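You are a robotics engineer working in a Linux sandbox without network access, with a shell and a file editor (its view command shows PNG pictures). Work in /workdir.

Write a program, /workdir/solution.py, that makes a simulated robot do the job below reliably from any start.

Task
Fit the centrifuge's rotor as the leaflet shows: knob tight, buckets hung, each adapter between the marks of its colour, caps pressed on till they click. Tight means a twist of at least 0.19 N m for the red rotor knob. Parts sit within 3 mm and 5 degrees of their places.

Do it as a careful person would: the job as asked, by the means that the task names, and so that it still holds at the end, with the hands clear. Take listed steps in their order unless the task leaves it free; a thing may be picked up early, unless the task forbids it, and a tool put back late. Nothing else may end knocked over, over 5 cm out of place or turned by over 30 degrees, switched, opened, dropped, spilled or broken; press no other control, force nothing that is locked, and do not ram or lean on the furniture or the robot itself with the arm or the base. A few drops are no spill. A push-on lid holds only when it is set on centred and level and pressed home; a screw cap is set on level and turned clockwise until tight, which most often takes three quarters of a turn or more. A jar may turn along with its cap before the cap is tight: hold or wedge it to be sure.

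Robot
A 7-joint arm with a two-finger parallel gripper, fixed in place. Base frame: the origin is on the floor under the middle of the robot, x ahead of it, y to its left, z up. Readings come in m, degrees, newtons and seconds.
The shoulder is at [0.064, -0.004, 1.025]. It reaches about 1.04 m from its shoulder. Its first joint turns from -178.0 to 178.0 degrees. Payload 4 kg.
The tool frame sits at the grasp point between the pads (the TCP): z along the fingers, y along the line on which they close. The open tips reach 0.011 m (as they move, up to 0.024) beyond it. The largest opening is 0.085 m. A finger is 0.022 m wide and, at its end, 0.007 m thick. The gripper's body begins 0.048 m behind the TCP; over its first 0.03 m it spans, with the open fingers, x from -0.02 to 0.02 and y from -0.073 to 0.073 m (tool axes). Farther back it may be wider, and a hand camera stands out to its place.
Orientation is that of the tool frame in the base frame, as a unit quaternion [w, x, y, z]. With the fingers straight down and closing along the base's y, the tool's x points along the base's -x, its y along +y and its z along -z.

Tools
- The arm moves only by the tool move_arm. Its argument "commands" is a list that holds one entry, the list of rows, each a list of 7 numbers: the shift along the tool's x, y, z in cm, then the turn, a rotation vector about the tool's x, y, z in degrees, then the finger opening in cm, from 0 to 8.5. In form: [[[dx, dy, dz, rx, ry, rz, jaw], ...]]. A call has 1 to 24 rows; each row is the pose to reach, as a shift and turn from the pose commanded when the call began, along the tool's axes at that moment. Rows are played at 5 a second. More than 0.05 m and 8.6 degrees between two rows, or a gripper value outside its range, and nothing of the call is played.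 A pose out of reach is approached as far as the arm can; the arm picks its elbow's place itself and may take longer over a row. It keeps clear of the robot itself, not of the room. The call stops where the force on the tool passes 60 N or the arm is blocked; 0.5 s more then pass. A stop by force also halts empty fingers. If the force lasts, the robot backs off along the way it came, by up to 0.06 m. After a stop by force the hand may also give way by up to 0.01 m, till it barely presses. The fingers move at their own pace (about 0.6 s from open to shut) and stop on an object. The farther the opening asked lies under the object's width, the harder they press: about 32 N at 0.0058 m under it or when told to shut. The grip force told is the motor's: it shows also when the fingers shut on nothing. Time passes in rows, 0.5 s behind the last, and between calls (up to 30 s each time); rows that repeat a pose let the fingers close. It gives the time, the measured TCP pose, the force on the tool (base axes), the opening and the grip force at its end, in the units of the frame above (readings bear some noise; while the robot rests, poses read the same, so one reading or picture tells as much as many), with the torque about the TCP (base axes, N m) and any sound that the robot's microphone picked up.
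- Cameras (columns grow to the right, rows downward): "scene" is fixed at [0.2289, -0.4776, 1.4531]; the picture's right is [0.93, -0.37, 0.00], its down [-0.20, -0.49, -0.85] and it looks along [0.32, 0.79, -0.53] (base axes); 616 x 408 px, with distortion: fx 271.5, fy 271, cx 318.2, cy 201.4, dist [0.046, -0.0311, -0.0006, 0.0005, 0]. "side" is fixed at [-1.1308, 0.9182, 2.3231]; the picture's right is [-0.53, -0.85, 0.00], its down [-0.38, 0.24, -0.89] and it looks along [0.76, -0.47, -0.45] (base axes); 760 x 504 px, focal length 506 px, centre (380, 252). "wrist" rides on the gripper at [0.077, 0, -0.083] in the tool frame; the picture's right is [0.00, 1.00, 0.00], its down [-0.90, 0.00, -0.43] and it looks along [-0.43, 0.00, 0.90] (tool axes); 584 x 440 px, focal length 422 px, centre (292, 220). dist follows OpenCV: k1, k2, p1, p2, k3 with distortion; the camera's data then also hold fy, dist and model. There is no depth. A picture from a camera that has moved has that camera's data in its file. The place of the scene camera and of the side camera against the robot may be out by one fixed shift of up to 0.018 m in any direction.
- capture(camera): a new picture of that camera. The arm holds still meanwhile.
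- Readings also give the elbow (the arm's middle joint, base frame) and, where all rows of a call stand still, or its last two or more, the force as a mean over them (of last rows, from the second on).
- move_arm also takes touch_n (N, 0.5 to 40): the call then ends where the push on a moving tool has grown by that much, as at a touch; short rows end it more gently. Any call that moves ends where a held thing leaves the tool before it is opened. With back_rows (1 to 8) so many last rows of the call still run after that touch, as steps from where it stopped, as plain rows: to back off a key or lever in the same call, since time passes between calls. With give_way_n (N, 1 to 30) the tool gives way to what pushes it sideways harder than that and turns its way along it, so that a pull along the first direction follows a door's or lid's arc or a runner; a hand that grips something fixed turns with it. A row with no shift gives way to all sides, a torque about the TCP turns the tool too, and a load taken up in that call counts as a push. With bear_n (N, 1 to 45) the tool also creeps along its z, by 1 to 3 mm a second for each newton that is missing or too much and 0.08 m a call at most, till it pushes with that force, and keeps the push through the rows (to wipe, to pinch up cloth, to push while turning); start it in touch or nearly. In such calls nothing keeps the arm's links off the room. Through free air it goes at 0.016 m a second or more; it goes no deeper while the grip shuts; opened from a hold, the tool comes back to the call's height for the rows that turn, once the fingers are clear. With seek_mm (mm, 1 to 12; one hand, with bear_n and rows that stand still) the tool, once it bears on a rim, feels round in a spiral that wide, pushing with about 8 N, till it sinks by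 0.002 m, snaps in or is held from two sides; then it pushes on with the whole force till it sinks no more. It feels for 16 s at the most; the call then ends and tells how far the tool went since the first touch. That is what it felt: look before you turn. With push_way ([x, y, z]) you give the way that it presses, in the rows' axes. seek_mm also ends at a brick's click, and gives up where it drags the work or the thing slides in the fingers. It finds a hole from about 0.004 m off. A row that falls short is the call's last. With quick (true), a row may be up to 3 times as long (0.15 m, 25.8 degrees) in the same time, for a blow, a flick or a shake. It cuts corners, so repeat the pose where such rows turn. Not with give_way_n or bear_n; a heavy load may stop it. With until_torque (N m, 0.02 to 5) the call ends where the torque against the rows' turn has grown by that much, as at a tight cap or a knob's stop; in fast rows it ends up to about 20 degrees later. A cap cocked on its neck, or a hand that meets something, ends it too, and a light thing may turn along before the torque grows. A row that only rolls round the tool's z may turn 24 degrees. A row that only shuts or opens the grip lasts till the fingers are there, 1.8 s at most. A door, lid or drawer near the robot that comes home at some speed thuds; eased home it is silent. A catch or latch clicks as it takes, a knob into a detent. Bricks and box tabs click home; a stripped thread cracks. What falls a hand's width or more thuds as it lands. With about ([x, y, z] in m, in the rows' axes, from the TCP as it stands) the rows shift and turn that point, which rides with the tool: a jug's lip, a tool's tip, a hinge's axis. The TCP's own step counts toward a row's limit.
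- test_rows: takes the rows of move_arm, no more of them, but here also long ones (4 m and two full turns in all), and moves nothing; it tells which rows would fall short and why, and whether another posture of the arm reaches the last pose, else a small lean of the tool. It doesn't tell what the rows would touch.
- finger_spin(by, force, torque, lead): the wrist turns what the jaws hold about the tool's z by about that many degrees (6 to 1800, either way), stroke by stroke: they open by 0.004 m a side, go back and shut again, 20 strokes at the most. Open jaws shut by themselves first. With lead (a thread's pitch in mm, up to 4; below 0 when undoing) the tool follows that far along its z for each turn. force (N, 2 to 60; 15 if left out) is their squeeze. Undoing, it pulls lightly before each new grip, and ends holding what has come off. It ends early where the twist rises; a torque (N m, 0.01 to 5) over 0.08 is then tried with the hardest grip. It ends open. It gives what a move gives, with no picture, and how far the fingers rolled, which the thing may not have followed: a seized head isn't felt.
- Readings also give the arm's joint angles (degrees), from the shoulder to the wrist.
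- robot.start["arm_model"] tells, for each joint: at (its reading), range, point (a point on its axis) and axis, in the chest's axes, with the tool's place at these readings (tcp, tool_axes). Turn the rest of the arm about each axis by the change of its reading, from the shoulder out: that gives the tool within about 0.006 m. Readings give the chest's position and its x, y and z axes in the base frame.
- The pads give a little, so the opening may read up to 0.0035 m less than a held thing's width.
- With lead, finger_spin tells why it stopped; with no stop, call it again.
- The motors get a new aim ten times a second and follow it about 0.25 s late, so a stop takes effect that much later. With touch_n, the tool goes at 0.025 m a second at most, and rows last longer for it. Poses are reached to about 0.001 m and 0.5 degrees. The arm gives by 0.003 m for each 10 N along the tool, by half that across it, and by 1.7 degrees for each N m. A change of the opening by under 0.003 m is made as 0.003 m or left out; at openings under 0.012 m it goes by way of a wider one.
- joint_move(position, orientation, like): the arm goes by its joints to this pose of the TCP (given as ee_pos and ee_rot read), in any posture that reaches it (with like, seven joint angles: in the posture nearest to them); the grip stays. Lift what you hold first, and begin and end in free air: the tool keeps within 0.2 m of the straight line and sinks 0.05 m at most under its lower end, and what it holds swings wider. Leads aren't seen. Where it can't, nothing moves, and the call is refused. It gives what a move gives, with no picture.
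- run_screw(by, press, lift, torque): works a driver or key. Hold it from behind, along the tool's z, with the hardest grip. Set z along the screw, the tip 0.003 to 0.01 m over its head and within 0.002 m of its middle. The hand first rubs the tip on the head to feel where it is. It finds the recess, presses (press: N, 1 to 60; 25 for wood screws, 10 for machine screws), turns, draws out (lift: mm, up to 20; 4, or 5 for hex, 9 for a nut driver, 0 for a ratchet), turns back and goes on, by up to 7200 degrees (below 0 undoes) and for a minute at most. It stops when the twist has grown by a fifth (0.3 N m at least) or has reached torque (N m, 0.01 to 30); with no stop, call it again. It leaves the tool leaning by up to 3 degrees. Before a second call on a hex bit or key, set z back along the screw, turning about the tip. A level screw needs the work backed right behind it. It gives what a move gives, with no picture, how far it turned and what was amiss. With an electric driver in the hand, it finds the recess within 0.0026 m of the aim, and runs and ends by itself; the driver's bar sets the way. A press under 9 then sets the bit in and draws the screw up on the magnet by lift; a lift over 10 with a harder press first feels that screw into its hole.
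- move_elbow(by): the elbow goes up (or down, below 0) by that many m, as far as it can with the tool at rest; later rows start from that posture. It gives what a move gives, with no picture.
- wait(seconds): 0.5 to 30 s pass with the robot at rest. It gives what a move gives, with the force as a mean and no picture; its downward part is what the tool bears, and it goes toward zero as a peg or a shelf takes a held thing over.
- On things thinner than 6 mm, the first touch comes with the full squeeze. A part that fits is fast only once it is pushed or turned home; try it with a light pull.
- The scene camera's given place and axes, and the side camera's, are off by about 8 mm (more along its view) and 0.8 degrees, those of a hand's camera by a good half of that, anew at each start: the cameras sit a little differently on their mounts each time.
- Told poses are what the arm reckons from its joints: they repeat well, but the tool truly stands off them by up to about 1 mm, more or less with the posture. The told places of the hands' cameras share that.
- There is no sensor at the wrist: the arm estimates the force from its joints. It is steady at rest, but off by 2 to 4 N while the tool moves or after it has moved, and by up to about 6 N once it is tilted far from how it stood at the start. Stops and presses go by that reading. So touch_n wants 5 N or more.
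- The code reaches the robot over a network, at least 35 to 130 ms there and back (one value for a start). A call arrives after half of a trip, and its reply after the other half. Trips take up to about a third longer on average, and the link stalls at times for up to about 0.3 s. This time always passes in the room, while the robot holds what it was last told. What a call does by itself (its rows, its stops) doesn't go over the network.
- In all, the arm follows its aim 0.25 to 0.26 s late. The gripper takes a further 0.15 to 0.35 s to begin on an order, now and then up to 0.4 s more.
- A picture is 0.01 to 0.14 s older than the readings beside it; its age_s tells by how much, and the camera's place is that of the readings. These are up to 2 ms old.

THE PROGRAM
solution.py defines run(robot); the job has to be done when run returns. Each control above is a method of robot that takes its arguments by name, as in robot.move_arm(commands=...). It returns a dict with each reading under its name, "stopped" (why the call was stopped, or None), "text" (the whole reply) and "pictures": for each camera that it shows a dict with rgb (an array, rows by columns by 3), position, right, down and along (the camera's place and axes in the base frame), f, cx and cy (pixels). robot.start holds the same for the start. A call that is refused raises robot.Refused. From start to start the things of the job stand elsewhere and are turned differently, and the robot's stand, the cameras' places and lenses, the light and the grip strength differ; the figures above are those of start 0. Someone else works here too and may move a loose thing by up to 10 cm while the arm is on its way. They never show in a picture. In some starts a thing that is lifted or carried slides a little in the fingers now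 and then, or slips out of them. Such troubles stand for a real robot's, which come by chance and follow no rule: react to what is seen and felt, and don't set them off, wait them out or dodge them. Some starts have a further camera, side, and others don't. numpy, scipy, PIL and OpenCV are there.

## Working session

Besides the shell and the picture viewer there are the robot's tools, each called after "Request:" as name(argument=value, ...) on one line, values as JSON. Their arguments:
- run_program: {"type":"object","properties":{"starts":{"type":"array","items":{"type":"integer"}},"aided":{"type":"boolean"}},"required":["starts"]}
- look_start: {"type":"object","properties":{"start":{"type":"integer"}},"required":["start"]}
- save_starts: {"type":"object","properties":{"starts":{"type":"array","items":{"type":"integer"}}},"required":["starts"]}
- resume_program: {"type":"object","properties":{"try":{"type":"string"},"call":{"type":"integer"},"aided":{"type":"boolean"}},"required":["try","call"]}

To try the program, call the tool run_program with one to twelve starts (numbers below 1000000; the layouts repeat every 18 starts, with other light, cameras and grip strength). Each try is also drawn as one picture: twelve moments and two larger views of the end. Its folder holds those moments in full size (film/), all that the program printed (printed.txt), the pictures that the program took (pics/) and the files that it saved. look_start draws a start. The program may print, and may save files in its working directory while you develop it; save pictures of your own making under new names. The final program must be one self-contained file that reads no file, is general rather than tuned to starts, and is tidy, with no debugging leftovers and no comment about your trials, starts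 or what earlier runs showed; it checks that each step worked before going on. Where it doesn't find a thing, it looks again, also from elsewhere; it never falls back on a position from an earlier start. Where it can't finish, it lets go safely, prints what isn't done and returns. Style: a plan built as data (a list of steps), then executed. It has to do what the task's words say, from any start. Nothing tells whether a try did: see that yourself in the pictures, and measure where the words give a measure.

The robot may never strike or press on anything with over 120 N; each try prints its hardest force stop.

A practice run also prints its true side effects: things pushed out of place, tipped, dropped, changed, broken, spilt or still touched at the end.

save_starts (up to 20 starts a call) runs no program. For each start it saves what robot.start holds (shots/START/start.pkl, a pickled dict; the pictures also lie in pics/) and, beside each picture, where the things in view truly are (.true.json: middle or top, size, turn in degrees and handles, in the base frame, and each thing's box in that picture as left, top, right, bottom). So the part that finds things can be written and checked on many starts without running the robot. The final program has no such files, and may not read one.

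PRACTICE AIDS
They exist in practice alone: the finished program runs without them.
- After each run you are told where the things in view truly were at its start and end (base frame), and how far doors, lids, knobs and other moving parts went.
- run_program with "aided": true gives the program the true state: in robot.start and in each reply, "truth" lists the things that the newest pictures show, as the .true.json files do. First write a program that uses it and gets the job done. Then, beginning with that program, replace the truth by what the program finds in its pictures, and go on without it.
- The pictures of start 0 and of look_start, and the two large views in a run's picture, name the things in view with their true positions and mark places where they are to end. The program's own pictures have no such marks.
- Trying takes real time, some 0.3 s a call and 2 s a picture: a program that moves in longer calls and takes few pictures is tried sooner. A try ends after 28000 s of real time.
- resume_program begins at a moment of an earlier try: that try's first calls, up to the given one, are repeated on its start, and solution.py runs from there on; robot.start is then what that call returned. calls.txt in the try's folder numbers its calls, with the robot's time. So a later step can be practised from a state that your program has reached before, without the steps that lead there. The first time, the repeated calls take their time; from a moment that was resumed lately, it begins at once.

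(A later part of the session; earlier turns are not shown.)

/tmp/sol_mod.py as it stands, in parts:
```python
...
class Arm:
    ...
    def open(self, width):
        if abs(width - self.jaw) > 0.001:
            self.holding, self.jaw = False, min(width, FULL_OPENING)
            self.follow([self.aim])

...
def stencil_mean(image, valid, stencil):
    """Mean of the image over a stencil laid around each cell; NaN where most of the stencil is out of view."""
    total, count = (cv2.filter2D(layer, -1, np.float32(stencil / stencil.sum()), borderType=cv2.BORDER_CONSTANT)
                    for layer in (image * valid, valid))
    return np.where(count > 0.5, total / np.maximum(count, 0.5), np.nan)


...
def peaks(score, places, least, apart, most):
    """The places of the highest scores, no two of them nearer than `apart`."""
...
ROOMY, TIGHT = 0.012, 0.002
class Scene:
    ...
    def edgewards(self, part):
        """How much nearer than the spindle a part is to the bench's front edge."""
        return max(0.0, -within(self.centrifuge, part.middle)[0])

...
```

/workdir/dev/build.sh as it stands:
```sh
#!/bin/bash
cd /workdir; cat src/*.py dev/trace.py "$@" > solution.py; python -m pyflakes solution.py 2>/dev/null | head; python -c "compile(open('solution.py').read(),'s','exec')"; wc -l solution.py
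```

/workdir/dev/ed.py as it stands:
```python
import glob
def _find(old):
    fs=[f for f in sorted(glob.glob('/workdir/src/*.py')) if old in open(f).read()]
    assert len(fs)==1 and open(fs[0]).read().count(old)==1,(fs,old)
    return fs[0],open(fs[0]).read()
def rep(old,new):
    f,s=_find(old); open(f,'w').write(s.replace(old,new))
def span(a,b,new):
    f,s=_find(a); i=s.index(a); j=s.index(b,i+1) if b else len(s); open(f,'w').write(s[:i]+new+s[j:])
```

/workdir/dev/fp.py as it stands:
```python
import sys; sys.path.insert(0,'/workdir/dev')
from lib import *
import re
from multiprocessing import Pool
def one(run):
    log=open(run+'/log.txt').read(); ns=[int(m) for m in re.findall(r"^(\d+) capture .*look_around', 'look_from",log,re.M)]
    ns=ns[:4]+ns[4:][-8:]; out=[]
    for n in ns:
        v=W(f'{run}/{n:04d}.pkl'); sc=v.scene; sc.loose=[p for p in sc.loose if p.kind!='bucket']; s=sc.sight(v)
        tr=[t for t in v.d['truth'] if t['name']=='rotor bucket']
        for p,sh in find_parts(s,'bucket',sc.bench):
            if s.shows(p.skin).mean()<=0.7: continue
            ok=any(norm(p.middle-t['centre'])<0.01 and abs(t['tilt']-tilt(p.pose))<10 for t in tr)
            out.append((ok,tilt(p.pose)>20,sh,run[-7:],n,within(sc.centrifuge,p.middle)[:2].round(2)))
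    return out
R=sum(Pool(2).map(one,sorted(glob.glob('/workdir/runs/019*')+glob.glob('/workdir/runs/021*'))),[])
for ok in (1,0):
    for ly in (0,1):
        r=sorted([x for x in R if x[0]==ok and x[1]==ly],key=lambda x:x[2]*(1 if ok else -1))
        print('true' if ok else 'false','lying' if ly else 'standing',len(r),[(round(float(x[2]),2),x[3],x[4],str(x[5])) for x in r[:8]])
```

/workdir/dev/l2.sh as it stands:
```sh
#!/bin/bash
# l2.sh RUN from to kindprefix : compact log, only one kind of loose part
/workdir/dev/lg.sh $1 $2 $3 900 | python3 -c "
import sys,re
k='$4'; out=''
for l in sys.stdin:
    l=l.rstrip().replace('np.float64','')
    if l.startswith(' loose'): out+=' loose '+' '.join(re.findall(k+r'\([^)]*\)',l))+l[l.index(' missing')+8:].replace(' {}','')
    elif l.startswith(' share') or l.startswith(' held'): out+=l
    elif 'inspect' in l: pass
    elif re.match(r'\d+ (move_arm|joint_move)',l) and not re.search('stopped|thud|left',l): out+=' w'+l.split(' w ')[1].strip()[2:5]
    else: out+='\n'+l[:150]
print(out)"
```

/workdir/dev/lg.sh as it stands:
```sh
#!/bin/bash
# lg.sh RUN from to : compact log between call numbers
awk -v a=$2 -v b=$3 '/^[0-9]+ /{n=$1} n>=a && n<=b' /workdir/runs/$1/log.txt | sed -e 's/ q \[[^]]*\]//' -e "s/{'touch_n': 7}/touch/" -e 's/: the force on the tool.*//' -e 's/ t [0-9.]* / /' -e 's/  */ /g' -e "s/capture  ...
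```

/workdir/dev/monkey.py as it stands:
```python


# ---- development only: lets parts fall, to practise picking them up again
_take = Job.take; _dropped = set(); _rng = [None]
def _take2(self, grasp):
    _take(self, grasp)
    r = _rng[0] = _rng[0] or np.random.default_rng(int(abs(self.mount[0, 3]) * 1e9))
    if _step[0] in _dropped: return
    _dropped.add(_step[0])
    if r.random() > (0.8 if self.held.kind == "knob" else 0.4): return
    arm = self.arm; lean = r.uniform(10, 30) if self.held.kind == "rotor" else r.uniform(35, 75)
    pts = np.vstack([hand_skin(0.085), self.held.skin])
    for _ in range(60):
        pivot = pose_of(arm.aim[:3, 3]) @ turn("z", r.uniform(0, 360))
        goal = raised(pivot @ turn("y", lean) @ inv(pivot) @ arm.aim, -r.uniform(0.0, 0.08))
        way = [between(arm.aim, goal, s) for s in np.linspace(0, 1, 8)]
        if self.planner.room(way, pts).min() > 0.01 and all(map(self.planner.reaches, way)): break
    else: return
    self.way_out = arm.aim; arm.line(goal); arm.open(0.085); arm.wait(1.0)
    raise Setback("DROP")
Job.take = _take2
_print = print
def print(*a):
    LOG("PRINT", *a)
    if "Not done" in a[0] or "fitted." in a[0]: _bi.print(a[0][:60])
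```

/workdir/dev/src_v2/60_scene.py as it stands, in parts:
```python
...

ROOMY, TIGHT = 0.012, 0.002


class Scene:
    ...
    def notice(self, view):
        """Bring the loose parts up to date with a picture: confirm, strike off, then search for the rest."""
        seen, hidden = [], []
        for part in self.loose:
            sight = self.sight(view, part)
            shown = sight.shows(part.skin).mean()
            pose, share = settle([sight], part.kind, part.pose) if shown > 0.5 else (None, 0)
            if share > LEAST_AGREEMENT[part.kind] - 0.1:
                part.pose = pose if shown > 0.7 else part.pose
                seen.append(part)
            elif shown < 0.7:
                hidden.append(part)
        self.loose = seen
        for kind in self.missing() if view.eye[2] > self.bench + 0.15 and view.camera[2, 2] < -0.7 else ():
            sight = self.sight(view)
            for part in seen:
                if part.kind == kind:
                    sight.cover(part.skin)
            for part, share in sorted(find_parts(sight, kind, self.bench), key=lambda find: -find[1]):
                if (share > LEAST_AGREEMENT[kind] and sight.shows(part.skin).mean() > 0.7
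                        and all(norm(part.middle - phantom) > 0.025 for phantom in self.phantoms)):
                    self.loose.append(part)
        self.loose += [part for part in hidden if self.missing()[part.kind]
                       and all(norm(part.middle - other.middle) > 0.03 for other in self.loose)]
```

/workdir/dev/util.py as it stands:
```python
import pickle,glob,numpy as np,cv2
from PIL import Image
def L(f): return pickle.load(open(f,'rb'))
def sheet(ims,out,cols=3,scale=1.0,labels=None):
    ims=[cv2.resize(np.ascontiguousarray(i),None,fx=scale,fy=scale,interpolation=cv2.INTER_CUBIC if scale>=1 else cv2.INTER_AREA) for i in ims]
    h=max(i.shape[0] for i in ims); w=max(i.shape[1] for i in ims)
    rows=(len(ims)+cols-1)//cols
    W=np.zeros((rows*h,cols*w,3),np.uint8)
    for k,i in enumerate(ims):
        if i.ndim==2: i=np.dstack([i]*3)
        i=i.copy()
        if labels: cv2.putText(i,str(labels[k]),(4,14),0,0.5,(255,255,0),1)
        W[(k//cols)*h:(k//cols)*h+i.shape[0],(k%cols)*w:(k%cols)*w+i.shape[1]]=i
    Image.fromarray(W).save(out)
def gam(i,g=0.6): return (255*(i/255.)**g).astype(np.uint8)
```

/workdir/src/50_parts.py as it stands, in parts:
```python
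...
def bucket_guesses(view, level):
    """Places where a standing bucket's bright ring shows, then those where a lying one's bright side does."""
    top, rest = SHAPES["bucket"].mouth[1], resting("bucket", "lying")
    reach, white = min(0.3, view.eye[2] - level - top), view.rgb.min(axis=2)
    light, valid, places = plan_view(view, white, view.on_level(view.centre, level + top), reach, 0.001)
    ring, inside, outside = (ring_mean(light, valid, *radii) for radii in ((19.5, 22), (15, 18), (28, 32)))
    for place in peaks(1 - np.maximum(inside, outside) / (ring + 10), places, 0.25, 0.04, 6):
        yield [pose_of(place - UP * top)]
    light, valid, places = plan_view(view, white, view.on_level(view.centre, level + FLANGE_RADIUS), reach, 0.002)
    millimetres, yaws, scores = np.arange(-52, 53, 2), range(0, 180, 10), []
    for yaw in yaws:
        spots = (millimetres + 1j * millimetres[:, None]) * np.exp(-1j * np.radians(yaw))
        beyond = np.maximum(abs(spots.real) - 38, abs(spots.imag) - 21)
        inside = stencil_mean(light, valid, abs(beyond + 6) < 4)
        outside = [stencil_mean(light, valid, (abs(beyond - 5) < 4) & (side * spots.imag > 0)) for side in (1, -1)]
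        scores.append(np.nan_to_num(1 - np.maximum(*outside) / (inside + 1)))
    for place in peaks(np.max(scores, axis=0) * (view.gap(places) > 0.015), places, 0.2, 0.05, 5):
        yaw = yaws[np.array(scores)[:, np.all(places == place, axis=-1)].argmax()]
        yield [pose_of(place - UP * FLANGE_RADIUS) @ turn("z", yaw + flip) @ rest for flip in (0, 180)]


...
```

View /workdir/v/a.png

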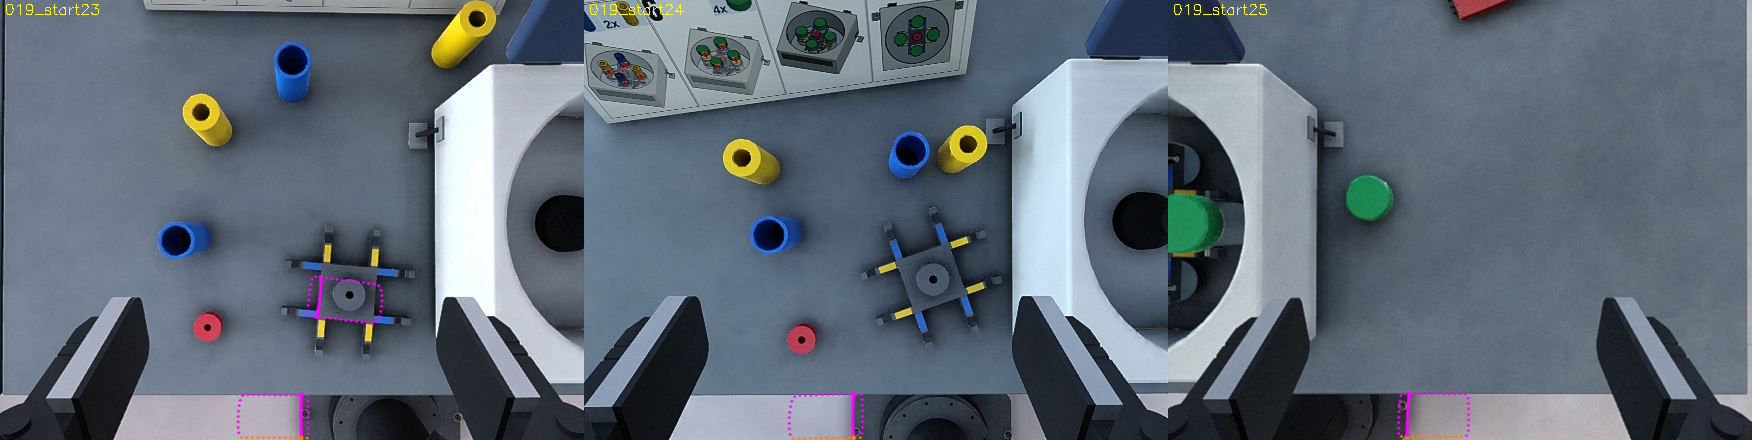

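```bash
cd /workdir && export OMP_NUM_THREADS=1 && python - <<'E'
import sys; sys.path.insert(0,'dev')
from ed import *
span('''        inside = stencil_mean(light, valid, abs(beyond + 6) < 4)''','''    for place in peaks(np.max(scores''','''        inside, left, right, sheen, flanks = (stencil_mean(light, valid, stencil) for stencil in (
            abs(beyond + 6) < 4, (abs(beyond - 5) < 4) & (spots.imag > 0), (abs(beyond - 5) < 4) & (spots.imag < 0),
            beyond < -12, (beyond < 0) & (abs(spots.imag) > 15)))
        scores.append(np.nan_to_num(1 - np.maximum(left, right) / (inside + 1)) * (sheen > 1.1 * flanks))
''')
E
time python dev/fp.py
```

```text
true standing 67 [(0.81, 'start32', 26, '[-0.02 -0.29]'), (0.84, 'start23', 26, '[-0.04 -0.29]'), (0.85, 'start22', 28, '[-0.03 -0.3 ]'), (0.87, 'start25', 26, '[-0.01 -0.3 ]'), (0.87, 'start27', 26, '[-0.01 -0.29]'), (0.88, 'start22', 158, '[-0.06 -0.38]'), (0.88, 'start24', 24, '[-0.05 -0.28]'), (0.88, 'start34', 24, '[-0.   -0.31]')]
true lying 8 [(0.64, 'start23', 440, '[-0.03 -0.4 ]'), (0.68, 'start32', 332, '[ 0.16 -0.33]'), (0.69, 'start32', 341, '[ 0.15 -0.33]'), (0.71, 'start23', 434, '[-0.04 -0.4 ]'), (0.8, 'start23', 430, '[-0.03 -0.4 ]'), (0.82, 'start23', 438, '[-0.03 -0.4 ]'), (0.83, 'start32', 332, '[ 0.15 -0.2 ]'), (0.87, 'start32', 341, '[ 0.15 -0.2 ]')]
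false standing 106 [(0.25, 'start32', 22, '[0.1 0.2]'), (0.25, 'start30', 22, '[-0.1   0.21]'), (0.24, 'start32', 24, '[-0.07  0.18]'), (0.23, 'start33', 24, '[-0.09  0.22]'), (0.22, 'start24', 24, '[-0.12 -0.24]'), (0.21, 'start31', 24, '[-0.07  0.19]'), (0.21, 'start28', 24, '[-0.06  0.18]'), (0.19, 'start31', 22, '[-0.05  0.19]')]
false lying 157 [(0.72, 'start23', 22, '[-0.09  0.24]'), (0.69, 'start24', 20, '[-0.22  0.35]'), (0.66, 'start34', 219, '[-0.22  0.37]'), (0.65, 'start34', 42, '[-0.22  0.37]'), (0.65, 'start34', 249, '[-0.22  0.37]'), (0.64, 'start34', 144, '[-0.22  0.37]'), (0.64, 'start20', 20, '[-0.22  0.33]'), (0.63, 'start32', 44, '[-0.05  0.3 ]')]
real	1m47.632s
user	3m18.931s
sys	0m1.188s
```

```bash
cd /workdir && export OMP_NUM_THREADS=1 && python - <<'E'
import sys; sys.path.insert(0,'dev')
from ed import *
span('''        inside, left, right, sheen, flanks =''','''    for place in peaks(np.max(scores''','''        inside, sheen = (stencil_mean(light, valid, band) for band in (abs(beyond + 6) < 4, beyond < -12))
        outside, flank = (np.maximum(*(stencil_mean(light, valid, band & (side * spots.imag > 0)) for side in (1, -1)))
                          for band in (abs(beyond - 5) < 4, (beyond < 0) & (abs(spots.imag) > 15)))
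        scores.append(np.nan_to_num(1 - outside / (inside + 1)) * (sheen > 1.05 * flank))
''')
E
time python dev/fp.py
```

```text
true standing 67 [(0.81, 'start32', 26, '[-0.02 -0.29]'), (0.84, 'start23', 26, '[-0.04 -0.29]'), (0.85, 'start22', 28, '[-0.03 -0.3 ]'), (0.87, 'start25', 26, '[-0.01 -0.3 ]'), (0.87, 'start27', 26, '[-0.01 -0.29]'), (0.88, 'start22', 158, '[-0.06 -0.38]'), (0.88, 'start24', 24, '[-0.05 -0.28]'), (0.88, 'start34', 24, '[-0.   -0.31]')]
true lying 8 [(0.64, 'start23', 440, '[-0.03 -0.4 ]'), (0.68, 'start32', 332, '[ 0.16 -0.33]'), (0.69, 'start32', 341, '[ 0.15 -0.33]'), (0.71, 'start23', 434, '[-0.04 -0.4 ]'), (0.8, 'start23', 430, '[-0.03 -0.4 ]'), (0.82, 'start23', 438, '[-0.03 -0.4 ]'), (0.83, 'start32', 332, '[ 0.15 -0.2 ]'), (0.87, 'start32', 341, '[ 0.15 -0.2 ]')]
false standing 106 [(0.25, 'start32', 22, '[0.1 0.2]'), (0.25, 'start30', 22, '[-0.1   0.21]'), (0.24, 'start32', 24, '[-0.07  0.18]'), (0.23, 'start33', 24, '[-0.09  0.22]'), (0.22, 'start24', 24, '[-0.12 -0.24]'), (0.21, 'start31', 24, '[-0.07  0.19]'), (0.21, 'start28', 24, '[-0.06  0.18]'), (0.19, 'start31', 22, '[-0.05  0.19]')]
false lying 184 [(0.72, 'start23', 22, '[-0.09  0.24]'), (0.69, 'start19', 22, '[-0.22  0.32]'), (0.69, 'start23', 22, '[-0.22  0.32]'), (0.69, 'start24', 20, '[-0.22  0.35]'), (0.66, 'start32', 44, '[-0.05  0.3 ]'), (0.65, 'start34', 174, '[-0.22  0.37]'), (0.64, 'start20', 20, '[-0.22  0.33]'), (0.63, 'start20', 20, '[-0.07  0.27]')]
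real	2m5.078s
user	3m56.922s
sys	0m1.495s
```

```bash
cd /workdir && export OMP_NUM_THREADS=1 && python - <<'E'
import sys; sys.path.insert(0,'dev')
from ed import *
span('''        inside, sheen = (''','''    for place in peaks(np.max(scores''','''        inside = stencil_mean(light, valid, abs(beyond + 6) < 4)
        outside = [stencil_mean(light, valid, (abs(beyond - 5) < 4) & (side * spots.imag > 0)) for side in (1, -1)]
        scores.append(np.nan_to_num(1 - np.maximum(*outside) / (inside + 1)))
''')
rep('''ROOMY, TIGHT = 0.012, 0.002
''','''ROOMY, TIGHT = 0.012, 0.002
BENCH_FRONT = 0.2           # how far the bench reaches in front of the spindle
''')
rep('''                        and all(norm(part.middle - phantom)''','''                        and self.edgewards(part) < BENCH_FRONT
                        and all(norm(part.middle - phantom)''')
E
cat dev/lay.py; python - <<'E'
import json,glob
for f in sorted(glob.glob('/workdir/shots/*/pics/*scene*.true.json'))[:3]:
    d=json.load(open(f)); 
    d=d if isinstance(d,list) else d.get('things',d)
    print(f,[(t['name'],t.get('yaw')) for t in d if 'cent' in t['name'] or 'bench' in t['name']])
E
dev/build.sh dev/monkey.py
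```

```text
import sys; sys.path.insert(0,'/workdir/dev')
from lib import *
D=L('/workdir/dev/layouts.pkl')
def layout(s):
    T,cf=D[s]; K=Kinematics(L(f'/workdir/shots/{s}/start.pkl'))
    sc=Scene(cf,[st.arguments[0] for st in PLAN if st.action is Job.fit])
    sc.loose=[Part(KIND[x['name']],pose_of(np.r_[x['centre'][:2],cf[2,3]])@turn('z',x['yaw'])) for x in T if x['name'] in KIND]
    lf=[pose_of(np.r_[x['centre'][:2],cf[2,3]])@turn('z',x['yaw']+90)@shift(-.0965) for x in T if x['name']=='leaflet']
    return K,sc,(lf or [None])[0]
/workdir/shots/0/pics/000_scene.true.json [('swing-out centrifuge lid', None)]
/workdir/shots/1/pics/000_scene.true.json [('swing-out centrifuge lid', None)]
/workdir/shots/10/pics/000_scene.true.json [('swing-out centrifuge lid', None)]
1788 solution.py
```

```bash
cd /workdir && for d in runs/01[0-9]_* runs/021*; do [ -f $d/log.txt ] && grep -B1 "slipped out" $d/log.txt | grep -v "^--" | sed 's/ q \[[^]]*\]//; s/ F \[[^]]*\]//' | cut -c1-150 | tr '\n' ' ' | sed "s|^|${d##*/} |;s/$/\n/"; done
```

```text
010_start3 355 move_arm  t 701.8 [0.7763, -0.0297, 0.9156] M -0.06 w 0.0395  stopped in row 7: the held thing left the tool; the commande PRINT set a cap on bucket 3: the part slipped out of the fingers 
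013_start14 52 joint_move  t 91.2 [0.2859, 0.4576, 0.9391] M -0.04 w 0.0 thud the held thing left the tool; the commanded pose is now the  PRINT set the knob on the stud: the part slipped out of the fingers 
013_start5 119 move_arm  t 388.6 [0.4723, 0.0444, 0.9509] M -0.17 w 0.0  stopped in row 6: the held thing left the tool; the commande PRINT hang the buckets: the part slipped out of the fingers 
018_start17 258 move_arm  t 627.2 [0.3236, 0.5071, 0.9132] M -0.1 w 0.0167  stopped in row 4: the held thing left the tool; the commande PRINT put yellow adapter 1 between the yellow marks: the part slipped out of the fingers 
019_start20 341 joint_move  t 761.1 [0.7379, 0.1362, 0.9375] M 0.11 w 0.0044 thud the held thing left the tool; the commanded pose is now the  PRINT set cap 2 on: the part slipped out of the fingers 
019_start23 134 move_arm  t 414.5 [0.633, 0.0871, 0.941] M -0.05 w 0.0389  stopped in row 5: the held thing left the tool; the commande PRINT hang bucket 1: the part slipped out of the fingers 189 move_arm  t 534.9 [0.6169, 0.0453, 0.8322] M 0.06 w 0.0389  stopped in row 5: the held thing left the tool; the commande PRINT hang bucket 2: the part slipped out of the fingers 
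019_start25 36 move_arm  t 81.9 [0.2792, 0.4635, 0.7936] M -0.05 w 0.0248  stopped in row 3: the held thing left the tool; the commande PRINT set the rotor on the spindle: the part slipped out of the fingers 
019_start27 37 move_arm  t 78.9 [0.3013, 0.4634, 0.8679] M -0.09 w 0.0  stopped in row 4: the held thing left the tool; the commande PRINT set the rotor on the spindle: the part slipped out of the fingers 429 joint_move  t 920.2 [0.5645, 0.1636, 0.9438] M 0.07 w 0.004 thud the held thing left the tool; the commanded pose is now the  PRINT set cap 4 on: the part slipped out of the fingers 
019_start28 37 move_arm  t 81.1 [0.2904, 0.3392, 0.8586] M 0.05 w 0.0  stopped in row 4: the held thing left the tool; the commande PRINT set the rotor on the spindle: the part slipped out of the fingers 
```

Request:
run_program(starts=[35,36,37,38,39,40], aided=true)

```text
start 35: the program ran to its end; ended at 281 s after 179 calls; force stops 0; side effects: spin nut is still touched; picture: runs/022_start35/film.png
truly, at the start (base frame, m): rotor middle [0.293, 0.304, 0.755], turned -20.0 degrees; rotor bucket middle [0.574, 0.001, 0.778], turned -29.0 degrees; yellow tube adapter middle [0.438, 0.431, 0.783], turned 169.0 degrees; rotor bucket middle [0.645, -0.076, 0.778], turned -38.0 degrees; blue tube adapter middle [0.371, 0.459, 0.783], turned -36.0 degrees; rotor bucket middle [0.646, 0.067, 0.778], turned -46.0 degrees; yellow tube adapter middle [0.323, 0.508, 0.783], turned -44.0 degrees; rotor bucket middle [0.691, 0.009, 0.778], turned -35.0 degrees; blue tube adapter middle [0.231, 0.499, 0.783], turned -144.0 degrees; red rotor knob middle [0.153, 0.389, 0.75], turned 85.0 degrees; green bucket cap middle [0.741, 0.245, 0.753], turned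 -10.0 degrees; green bucket cap middle [0.777, 0.078, 0.753], turned -131.0 degrees; green bucket cap middle [0.741, -0.163, 0.753], turned -39.0 degrees; green bucket cap middle [0.793, -0.048, 0.753], turned 153.0 degrees; swing-out centrifuge lid middle [0.645, 0.344, 1.038], turned to 115.0 degrees (shut 0.0, open 115.0)
truly, at the end (base frame, m): rotor middle [0.516, 0.208, 0.847], turned -43.0 degrees; rotor bucket middle [0.574, 0.001, 0.778], turned -29.0 degrees; yellow tube adapter middle [0.438, 0.431, 0.783], turned 169.0 degrees; rotor bucket middle [0.645, -0.076, 0.778], turned -38.0 degrees; blue tube adapter middle [0.371, 0.459, 0.783], turned -36.0 degrees; rotor bucket middle [0.646, 0.067, 0.778], turned -46.0 degrees; yellow tube adapter middle [0.323, 0.508, 0.783], turned -44.0 degrees; rotor bucket middle [0.691, 0.009, 0.778], turned -35.0 degrees; red rotor knob middle [0.293, 0.304, 0.884], turned 90.0 degrees; green bucket cap middle [0.741, 0.245, 0.753], turned -10.0 degrees; green bucket cap middle [0.777, 0.078, 0.753], turned -131.0 degrees; green bucket cap middle [0.741, -0.163, 0.753], turned -39.0 degrees; green bucket cap middle [0.793, -0.048, 0.753], turned 153.0 degrees; swing-out centrifuge lid middle [0.645, 0.344, 1.038], turned to 115.0 degrees (shut 0.0, open 115.0); leaflet middle [0.473, 0.662, 0.873], turned -59.0 degrees
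truly, parts that move: swing-out centrifuge lid turns from 0 (shut) to 115 (open) degrees: 115 at the start, 115 to 115 on the way, 115 at the end
Not done: set the knob on the stud; tighten the knob; hang b
calls 179 cpu 39

start 36: the program ran to its end; ended at 585 s after 243 calls; force stops 0; side effects: spin nut on the floor; picture: runs/022_start36/film.png
truly, at the start (base frame, m): rotor middle [0.313, 0.303, 0.755], turned 82.0 degrees; rotor bucket middle [0.55, -0.043, 0.778], turned -59.0 degrees; yellow tube adapter middle [0.486, 0.4, 0.783], turned 22.0 degrees; rotor bucket middle [0.584, -0.119, 0.778], turned -47.0 degrees; blue tube adapter middle [0.531, 0.463, 0.783], turned -49.0 degrees; rotor bucket middle [0.609, 0.023, 0.778], turned -42.0 degrees; yellow tube adapter middle [0.397, 0.509, 0.783], turned -61.0 degrees; rotor bucket middle [0.672, -0.065, 0.778], turned -42.0 degrees; blue tube adapter middle [0.331, 0.541, 0.783], turned -64.0 degrees; red rotor knob middle [0.212, 0.402, 0.75], turned -38.0 degrees; green bucket cap middle [0.736, 0.054, 0.753], turned -47.0 degrees; green bucket cap middle [0.832, 0.0, 0.753], turned 119.0 degrees; green bucket cap middle [0.684, -0.23, 0.753], turned 175.0 degrees; green bucket cap middle [0.72, -0.13, 0.753], turned -109.0 degrees
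truly, at the end (base frame, m): rotor middle [0.525, 0.164, 0.847], turned 129.0 degrees; rotor bucket middle [0.55, -0.043, 0.778], turned -59.0 degrees; yellow tube adapter middle [0.486, 0.4, 0.783], turned 22.0 degrees; rotor bucket middle [0.584, -0.119, 0.778], turned -47.0 degrees; blue tube adapter middle [0.531, 0.463, 0.783], turned -49.0 degrees; rotor bucket middle [0.609, 0.023, 0.778], turned -42.0 degrees; yellow tube adapter middle [0.397, 0.509, 0.783], turned -61.0 degrees; rotor bucket middle [0.672, -0.065, 0.778], turned -42.0 degrees; blue tube adapter middle [0.331, 0.541, 0.783], turned -64.0 degrees; red rotor knob middle [2.371, -0.991, 0.016], turned -76.0 degrees; green bucket cap middle [0.736, 0.054, 0.753], turned -47.0 degrees; green bucket cap middle [0.832, 0.0, 0.753], turned 119.0 degrees; green bucket cap middle [0.684, -0.23, 0.753], turned 175.0 degrees; green bucket cap middle [0.72, -0.13, 0.753], turned -109.0 degrees
truly, parts that move: swing-out centrifuge lid turns from 0 (shut) to 115 (open) degrees: 115 at the start, 115 to 115 on the way, 115 at the end
Not done: set the knob on the stud; tighten the knob; hang b
calls 243 cpu 109

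start 37: the program ran to its end; ended at 2233 s after 942 calls; force stops 0; side effects: none; picture: runs/022_start37/film.png
truly, at the start (base frame, m): rotor middle [0.232, 0.474, 0.755], turned -34.0 degrees; rotor bucket middle [0.507, 0.113, 0.778], turned 76.0 degrees; yellow tube adapter middle [0.392, 0.605, 0.783], turned -60.0 degrees; rotor bucket middle [0.567, 0.044, 0.778], turned -48.0 degrees; blue tube adapter middle [0.356, 0.551, 0.783], turned -107.0 degrees; rotor bucket middle [0.581, 0.186, 0.778], turned -53.0 degrees; yellow tube adapter middle [0.22, 0.682, 0.783], turned -73.0 degrees; rotor bucket middle [0.623, 0.105, 0.778], turned -54.0 degrees; blue tube adapter middle [0.145, 0.629, 0.783], turned -43.0 degrees; red rotor knob middle [0.081, 0.575, 0.75], turned -58.0 degrees; green bucket cap middle [0.69, 0.174, 0.753], turned -83.0 degrees; green bucket cap middle [0.661, -0.015, 0.753], turned -62.0 degrees; green bucket cap middle [0.749, 0.101, 0.753], turned -16.0 degrees; swing-out centrifuge lid middle [0.581, 0.47, 1.038], turned to 115.0 degrees (shut 0.0, open 115.0)
truly, at the end (base frame, m): rotor middle [0.444, 0.342, 0.847], turned -47.0 degrees; rotor bucket middle [0.486, 0.297, 0.828], turned 133.0 degrees; rotor bucket middle [0.399, 0.299, 0.828], turned -137.0 degrees; rotor bucket middle [0.402, 0.387, 0.828], turned -47.0 degrees; rotor bucket middle [0.489, 0.384, 0.828], turned -138.0 degrees; blue tube adapter middle [0.399, 0.299, 0.837], turned -83.0 degrees; red rotor knob middle [0.444, 0.343, 0.872], turned -110.0 degrees; green bucket cap middle [0.402, 0.387, 0.874], turned 151.0 degrees; green bucket cap middle [0.489, 0.384, 0.874], turned 97.0 degrees; green bucket cap middle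 [0.486, 0.297, 0.874], turned -55.0 degrees
truly, parts that move: swing-out centrifuge lid turns from 0 (shut) to 115 (open) degrees: 115 at the start, 115 to 115 on the way, 115 at the end
Not done: set cap 4 on; press cap 1 till it clicks; press ca
calls 942 cpu 345

start 38: the program ran to its end; ended at 691 s after 265 calls; force stops 0; side effects: spin nut on the floor; picture: runs/022_start38/film.png
truly, at the start (base frame, m): rotor middle [0.28, 0.507, 0.755], turned 33.0 degrees; rotor bucket middle [0.544, 0.125, 0.778], turned -11.0 degrees; rotor bucket middle [0.589, 0.038, 0.778], turned -50.0 degrees; blue tube adapter middle [0.387, 0.599, 0.783], turned -39.0 degrees; rotor bucket middle [0.608, 0.2, 0.778], turned -39.0 degrees; yellow tube adapter middle [0.317, 0.648, 0.783], turned -43.0 degrees; rotor bucket middle [0.659, 0.097, 0.778], turned -152.0 degrees; blue tube adapter middle [0.215, 0.655, 0.783], turned -74.0 degrees; red rotor knob middle [0.113, 0.552, 0.75], turned -142.0 degrees; green bucket cap middle [0.721, 0.258, 0.753], turned -145.0 degrees; green bucket cap middle [0.731, 0.163, 0.753], turned -73.0 degrees; green bucket cap middle [0.68, -0.053, 0.753], turned -27.0 degrees; green bucket cap middle [0.767, 0.053, 0.753], turned -24.0 degrees; swing-out centrifuge lid middle [0.646, 0.472, 1.038], turned to 115.0 degrees (shut 0.0, open 115.0)
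truly, at the end (base frame, m): rotor middle [0.504, 0.349, 0.847], turned -49.0 degrees; rotor bucket middle [0.544, 0.125, 0.778], turned -11.0 degrees; rotor bucket middle [0.589, 0.038, 0.778], turned -50.0 degrees; blue tube adapter middle [0.387, 0.599, 0.783], turned -39.0 degrees; rotor bucket middle [0.608, 0.2, 0.778], turned -39.0 degrees; yellow tube adapter middle [0.317, 0.648, 0.783], turned -43.0 degrees; rotor bucket middle [0.659, 0.097, 0.778], turned -152.0 degrees; blue tube adapter middle [0.215, 0.655, 0.783], turned -74.0 degrees; green bucket cap middle [0.721, 0.258, 0.753], turned -145.0 degrees; green bucket cap middle [0.731, 0.163, 0.753], turned -73.0 degrees; green bucket cap middle [0.68, -0.053, 0.753], turned -27.0 degrees; green bucket cap middle [0.767, 0.053, 0.753], turned -24.0 degrees
truly, parts that move: swing-out centrifuge lid turns from 0 (shut) to 115 (open) degrees: 115 at the start, 115 to 115 on the way, 115 at the end
Not done: set the knob on the stud; tighten the knob; hang b
calls 265 cpu 147

start 39: the program ran to its end; ended at 1397 s after 692 calls; force stops 0; side effects: none; picture: runs/022_start39/film.png
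truly, at the start (base frame, m): rotor middle [0.3, 0.433, 0.755], turned 142.0 degrees; rotor bucket middle [0.565, 0.058, 0.778], turned 87.0 degrees; yellow tube adapter middle [0.435, 0.492, 0.783], turned -59.0 degrees; rotor bucket middle [0.614, -0.022, 0.778], turned -58.0 degrees; blue tube adapter middle [0.394, 0.544, 0.783], turned 134.0 degrees; rotor bucket middle [0.643, 0.119, 0.778], turned 123.0 degrees; yellow tube adapter middle [0.345, 0.651, 0.783], turned -58.0 degrees; rotor bucket middle [0.689, 0.06, 0.778], turned -43.0 degrees; blue tube adapter middle [0.234, 0.561, 0.783], turned -54.0 degrees; red rotor knob middle [0.129, 0.486, 0.75], turned 94.0 degrees; green bucket cap middle [0.71, 0.175, 0.753], turned 8.0 degrees; green bucket cap middle [0.817, 0.117, 0.753], turned -53.0 degrees; green bucket cap middle [0.655, -0.114, 0.753], turned -58.0 degrees; green bucket cap middle [0.778, -0.03, 0.753], turned -76.0 degrees
truly, at the end (base frame, m): rotor middle [0.506, 0.284, 0.847], turned 130.0 degrees; rotor bucket middle [0.459, 0.244, 0.828], turned 40.0 degrees; rotor bucket middle [0.553, 0.325, 0.828], turned 40.0 degrees; rotor bucket middle [0.466, 0.332, 0.828], turned 130.0 degrees; rotor bucket middle [0.547, 0.238, 0.828], turned -50.0 degrees; red rotor knob middle [0.506, 0.284, 0.872], turned 55.0 degrees; green bucket cap middle [0.547, 0.238, 0.873], turned 48.0 degrees; green bucket cap middle [0.459, 0.244, 0.873], turned -62.0 degrees; green bucket cap middle [0.466, 0.332, 0.873], turned -38.0 degrees; green bucket cap middle [0.553, 0.325, 0.873], turned 163.0 degrees; swing-out centrifuge lid middle [0.648, 0.406, 1.038], turned to 115.0 degrees (shut 0.0, open 115.0)
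truly, parts that move: swing-out centrifuge lid turns from 0 (shut) to 115 (open) degrees: 115 at the start, 115 to 115 on the way, 115 at the end
The rotor is fitted.
calls 692 cpu 144

start 40: the program ran to its end; ended at 564 s after 207 calls; force stops 0; side effects: none; picture: runs/022_start40/film.png
truly, at the start (base frame, m): rotor middle [0.168, 0.458, 0.755], turned -38.0 degrees; rotor bucket middle [0.455, 0.141, 0.778], turned 98.0 degrees; yellow tube adapter middle [0.33, 0.594, 0.783], turned -71.0 degrees; rotor bucket middle [0.552, 0.069, 0.778], turned 49.0 degrees; blue tube adapter middle [0.231, 0.586, 0.783], turned -43.0 degrees; rotor bucket middle [0.538, 0.194, 0.778], turned -59.0 degrees; yellow tube adapter middle [0.178, 0.632, 0.783], turned -5.0 degrees; rotor bucket middle [0.602, 0.13, 0.778], turned -46.0 degrees; blue tube adapter middle [0.083, 0.606, 0.783], turned -160.0 degrees; red rotor knob middle [0.039, 0.519, 0.75], turned -66.0 degrees; green bucket cap middle [0.612, 0.283, 0.753], turned -37.0 degrees; green bucket cap middle [0.692, 0.195, 0.753], turned -51.0 degrees; green bucket cap middle [0.589, -0.022, 0.753], turned -43.0 degrees; green bucket cap middle [0.724, 0.105, 0.753], turned -34.0 degrees; swing-out centrifuge lid middle [0.513, 0.486, 1.038], turned to 115.0 degrees (shut 0.0, open 115.0)
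truly, at the end (base frame, m): rotor middle [0.392, 0.343, 0.847], turned -41.0 degrees; rotor bucket middle [0.455, 0.141, 0.778], turned 98.0 degrees; yellow tube adapter middle [0.33, 0.594, 0.783], turned -71.0 degrees; rotor bucket middle [0.552, 0.069, 0.778], turned 49.0 degrees; blue tube adapter middle [0.239, 0.583, 0.783], turned -42.0 degrees; rotor bucket middle [0.538, 0.194, 0.778], turned -59.0 degrees; yellow tube adapter middle [0.178, 0.632, 0.783], turned -5.0 degrees; rotor bucket middle [0.602, 0.13, 0.778], turned -46.0 degrees; blue tube adapter middle [0.083, 0.606, 0.783], turned -160.0 degrees; red rotor knob middle [0.204, 0.583, 0.752], turned -30.0 degrees; green bucket cap middle [0.612, 0.283, 0.753], turned -37.0 degrees; green bucket cap middle [0.692, 0.195, 0.753], turned -51.0 degrees; green bucket cap middle [0.589, -0.022, 0.753], turned -43.0 degrees; green bucket cap middle [0.724, 0.105, 0.753], turned -34.0 degrees; leaflet middle [0.406, 0.806, 0.873], turned -56.0 degrees; swing-out centrifuge lid middle [0.513, 0.486, 1.038], turned to 115.0 degrees (shut 0.0, open 115.0)
truly, parts that move: swing-out centrifuge lid turns from 0 (shut) to 115 (open) degrees: 115 at the start, 115 to 115 on the way, 115 at the end
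Not done: set the knob on the stud; tighten the knob; hang b
calls 207 cpu 135
```

```bash
cd /workdir && dev/l2.sh 022_start35 50 180 kno | cut -c1-230 | head -70
```

```text
 w085
51 cap
STEP set the knob on the stud
 grasp knob [-119. 387. 10.] merit 12.0 lean 0 twist 4 open 0.048 away [0. 0. 0.17] w085 w048
54 cap loose kno(-119,387) w048
56 cap loose kno(-119,387) w048
58 cap loose kno(-118,387) w031 w031 w031 w031
63 cap share 0.9 held knob in cf [ -5.6 347.1 173.6 1.3 -1.2 -46.5] in hand [ 1.5 0. 16.1] [-1.7 -0.3] w031
65 move_arm [0.2608, 0.4425, 0.9311] F [1.6, 1.7, -0.6] M 0.22 w 0.0851 thud
66 wait {'seconds': 1.0} [0.2608, 0.4424, 0.9311] F [1.6, 1.7, -0.6] M 0.21 w 0.0851
PRINT set the knob on the stud: DROP w085 w085
69 cap loose kno(-69,388 t180) w085
71 cap w085
73 cap
 examine knob [((0.55), -60), ((0.99), 105), ((0.44), -71), ((0.3), -49)]
STEP set the knob on the stud
 grasp knob [-69. 388. 10.] None
 grasp knob [-69. 388. 10.] merit 6.9 lean 30 twist 86 open 0.048 away [-0. 0. 0.17] w085 w047
76 cap loose kno(-68,387 t180) w047
78 cap loose kno(-69,388 t180) w047
80 cap loose kno(-69,389 t180) w031 w031 w031 w031
85 cap share 0.83 held knob in cf [-69.4 388.4 193.1 164.7 -70.2 1.6] in hand [ 3.8 0.2 20.2] [27.4 0.1] w031
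87 REFUSED joint_move it found no way there; nothing moved {'position': [0.24323234496520646, 0.39485743069057944, 0.9185438500735126], 'orientation':
PRINT set the knob on the stud: there is no free way to a pose w031
89 cap share 0.83 held knob in cf [ -83.8 227.4 172.1 21.1 -178.5 -0.1] in hand [ 4.3 0.2 19.2] [27.2 0.2] w023
91 cap share 0.96 held knob in cf [ -88.1 228.2 22. 21.1 -177.5 -0.9] in hand [ 5.5 -0.1 29.1] [25.9 0. ]
92 move_arm [0.2995, 0.3085, 0.7884] F [-0.4, 0.8, -1.7] M -0.07 w 0.0 stopped in row 1: the held thing left the tool; the commande w0 w085
95 cap loose kno(-94,229) w085
97 cap w085
99 cap
 examine knob [((0.71), -47), ((1.0), 111), ((0.34), -39), ((0.48), -75)]
STEP set the knob on the stud
 grasp knob [-95. 229. 10.] None
 grasp knob [-95. 229. 10.] merit 8.4 lean 30 twist 3 open 0.048 away [0. 0. 0.17] w085 w048
102 cap loose kno(-94,228 t180) w048
104 cap loose kno(-93,228 t180) w048
106 cap loose kno(-93,229 t180) w031 w031 w031 w031
111 cap share 0.87 held knob in cf [ -94.1 228.1 192.8 -70.6 -164.4 0.8] in hand [ 3.4 0.1 20.1] [27.5 -0.1] w031
113 joint_move [0.2982, 0.2753, 0.9221] F [-0.4, -1.7, -0.1] M 0.14 w 0.0 thud the held thing left the tool; the commanded pose is now the
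PRINT set the knob on the stud: the part slipped out of the fingers w0 w085
116 cap loose kno(-132,269) w085
118 cap w085
120 cap
 examine knob [((0.75), -35), ((1.0), 109), ((0.32), -75), ((0.48), -72)]
STEP set the knob on the stud
 grasp knob [-133. 269. 10.] None
 grasp knob [-133. 269. 10.] merit 8.4 lean 30 twist 0 open 0.048 away [0. 0. 0.17] w085 w048
123 cap loose kno(-133,268 t180) w048
125 cap loose kno(-132,269 t180) w048
127 cap loose kno(-132,269 t180) w031 w031 w031 w031
132 cap share 0.75 held knob in cf [ -55.3 202.7 192.4 -70.1 -164.8 1.5] in hand [ 2.6 -0.2 20.5] [27.5 0.3] w031 w031
135 cap share 0.8 held knob in cf [-92.1 234.5 171.8 72.6 54.5 10.1] in hand [ 2.5 -0.1 20.3] [26.8 0.7] w031
137 cap share 0.82 held knob in cf [-92.4 234.8 115.3 72.4 53.8 10.7] in hand [ 3. 0.1 19.8] [27.1 0.6] w031
139 cap share 0.82 held knob in cf [-92.4 234.7 115. 72.5 54.1 10.8] in hand [ 2.8 0.1 20. ] [26.9 0.4] w031 w031
142 cap share 0.82 held knob in cf [-92.4 234.7 115.4 72.3 54. 11. ] in hand [ 2.9 0.1 19.9] [27. 0.2] w031
144 cap share 0.82 held knob in cf [-92.4 234.6 114. 72.2 54. 11.1] in hand [ 2.9 0.1 19.8] [27.1 0.2] w031 w031
147 cap share 0.82 held knob in cf [-92.3 234.4 115.4 72.3 54. 11.1] in hand [ 2.9 0.1 19.8] [27. 0.1] w031
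149 cap share 0.84 held knob in cf [-92.4 234.5 114.2 72.3 54. 11. ] in hand [ 2.9 0.1 19.9] [27. 0.2] w031 w031
152 cap share 0.84 held knob in cf [-92.2 234.6 115.5 72.3 54. 11. ] in hand [ 2.9 0.1 19.9] [27. 0.2] w031
154 cap share 0.82 held knob in cf [-92.3 234.8 114.2 72.4 54. 10.9] in hand [ 2.9 0.1 19.9] [27. 0.3] w031 w031
157 cap share 0.82 held knob in cf [-92.3 234.7 115.7 72.3 54. 11. ] in hand [ 2.9 0.1 19.9] [27.1 0.2] w031
159 cap share 0.87 held knob in cf [-92.3 234.5 114.2 72.4 54. 11. ] in hand [ 2.9 0.1 19.9] [27. 0.3] w031
PRINT set the knob on the stud: the knob does not go down into its place w031
162 REFUSED joint_move it found no way there; nothing moved {'position': [0.2908861205880313, 0.2517974320934368, 0.8851616993216577], 'orientation': 
163 REFUSED joint_move it found no way there; nothing moved {'position': [0.265622117261754, 0.28422113450635966, 0.8558530176693384], 'orientation': 
PRINT set the knob on the stud: there is no free way to a pose
164 REFUSED joint_move it found no way there; nothing moved {'position': [0.3105504075458302, 0.2678728701934407, 0.8971208686381678], 'orientation': 
165 REFUSED joint_move it found no way there; nothing moved {'position': [0.265622117261754, 0.28422113450635966, 0.8558530176693384], 'orientation': 
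PRINT set the knob on the stud: there is no free way to a pose
166 REFUSED joint_move it found no way there; nothing moved {'position': [0.26811747667535213, 0.3990322627874022, 0.9211957584949879], 'orientation':
```

```bash
cd /workdir && grep -E "^(86|87|88|90|112|113|133|134|136|138|140|161) " runs/022_start35/log.txt | cut -c1-420; python - <<'E'
import sys; sys.path.insert(0,'/workdir/dev')
from util import *
im=Image.open('/workdir/runs/022_start35/film.png'); print(im.size)
import os; print(sorted(os.listdir('/workdir/runs/022_start35/film')))
E
```

```text
86 joint_move  t 161.1 [0.2481, 0.3942, 0.9343] F [-1.9, -1.3, 0.4] M 0.1 w 0.0315 q [97, 33, -2, 112, 60, 67, -56]  
87 REFUSED joint_move it found no way there; nothing moved {'position': [0.24323234496520646, 0.39485743069057944, 0.9185438500735126], 'orientation': [-0.08934619441021381, 0.8464122017444031, 0.14960106749988344, 0.5032128405411564], 'like': [103.26607841286636, 34.354196943680535, 0.0, 132.2489248912393, 89.407847202386, 60.73217993173523, -164.7581422291676]}
88 joint_move  t 165.5 [0.2982, 0.3081, 0.9216] F [-1.2, 0.7, -1.6] M 0.09 w 0.0315 q [48, 39, -2, 82, -4, 88, -8]  
90 move_arm  t 168.0 [0.297, 0.3069, 0.7798] F [-1.0, 0.8, 1.0] M -0.07 w 0.0231 q [48, 51, -2, 88, -3, 69, -7]  
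112 joint_move  t 208.6 [0.2988, 0.2352, 0.9166] F [-1.4, -1.0, -1.5] M 0.12 w 0.0318 q [76, 36, -1, 106, 36, 78, -83]  
113 joint_move  t 211.8 [0.2982, 0.2753, 0.9221] F [-0.4, -1.7, -0.1] M 0.14 w 0.0 q [89, 30, -1, 124, 58, 65, -133] thud the held thing left the tool; the commanded pose is now the 
133 joint_move  t 255.0 [0.3179, 0.2575, 0.922] F [-0.4, -0.9, -2.2] M -0.03 w 0.0311 q [76, 38, 0, 102, 38, 80, -78]  
134 joint_move  t 260.1 [0.2739, 0.3032, 0.9196] F [0.3, -2.0, 0.8] M 0.08 w 0.0311 q [100, 34, -1, 133, 73, 65, -166]  
136 move_arm  t 262.1 [0.2736, 0.3033, 0.862] F [0.6, -2.1, 0.7] M 0.14 w 0.0311 q [113, 46, 16, 134, 76, 51, -176]  
138 move_arm {'touch_n': 7} t 262.9 [0.2736, 0.3032, 0.862] F [0.7, -2.3, 0.9] M 0.18 w 0.0311 q [113, 46, 16, 134, 76, 51, -176]  
140 move_arm  t 263.9 [0.2735, 0.303, 0.8659] F [0.5, -1.4, -1.3] M 0.0 w 0.0311 q [113, 45, 16, 134, 76, 51, -175]  
161 move_arm  t 274.5 [0.2735, 0.3035, 0.8928] F [0.0, -2.2, -0.7] M 0.22 w 0.0311 q [112, 40, 15, 134, 73, 54, -168]  
(1280, 1000)
['00_0s.png', '01_23s.png', '02_45s.png', '03_63s.png', '04_84s.png', '05_104s.png', '06_125s.png', '07_148s.png', '08_185s.png', '09_209s.png', '10_249s.png', '11_281s.png']
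```

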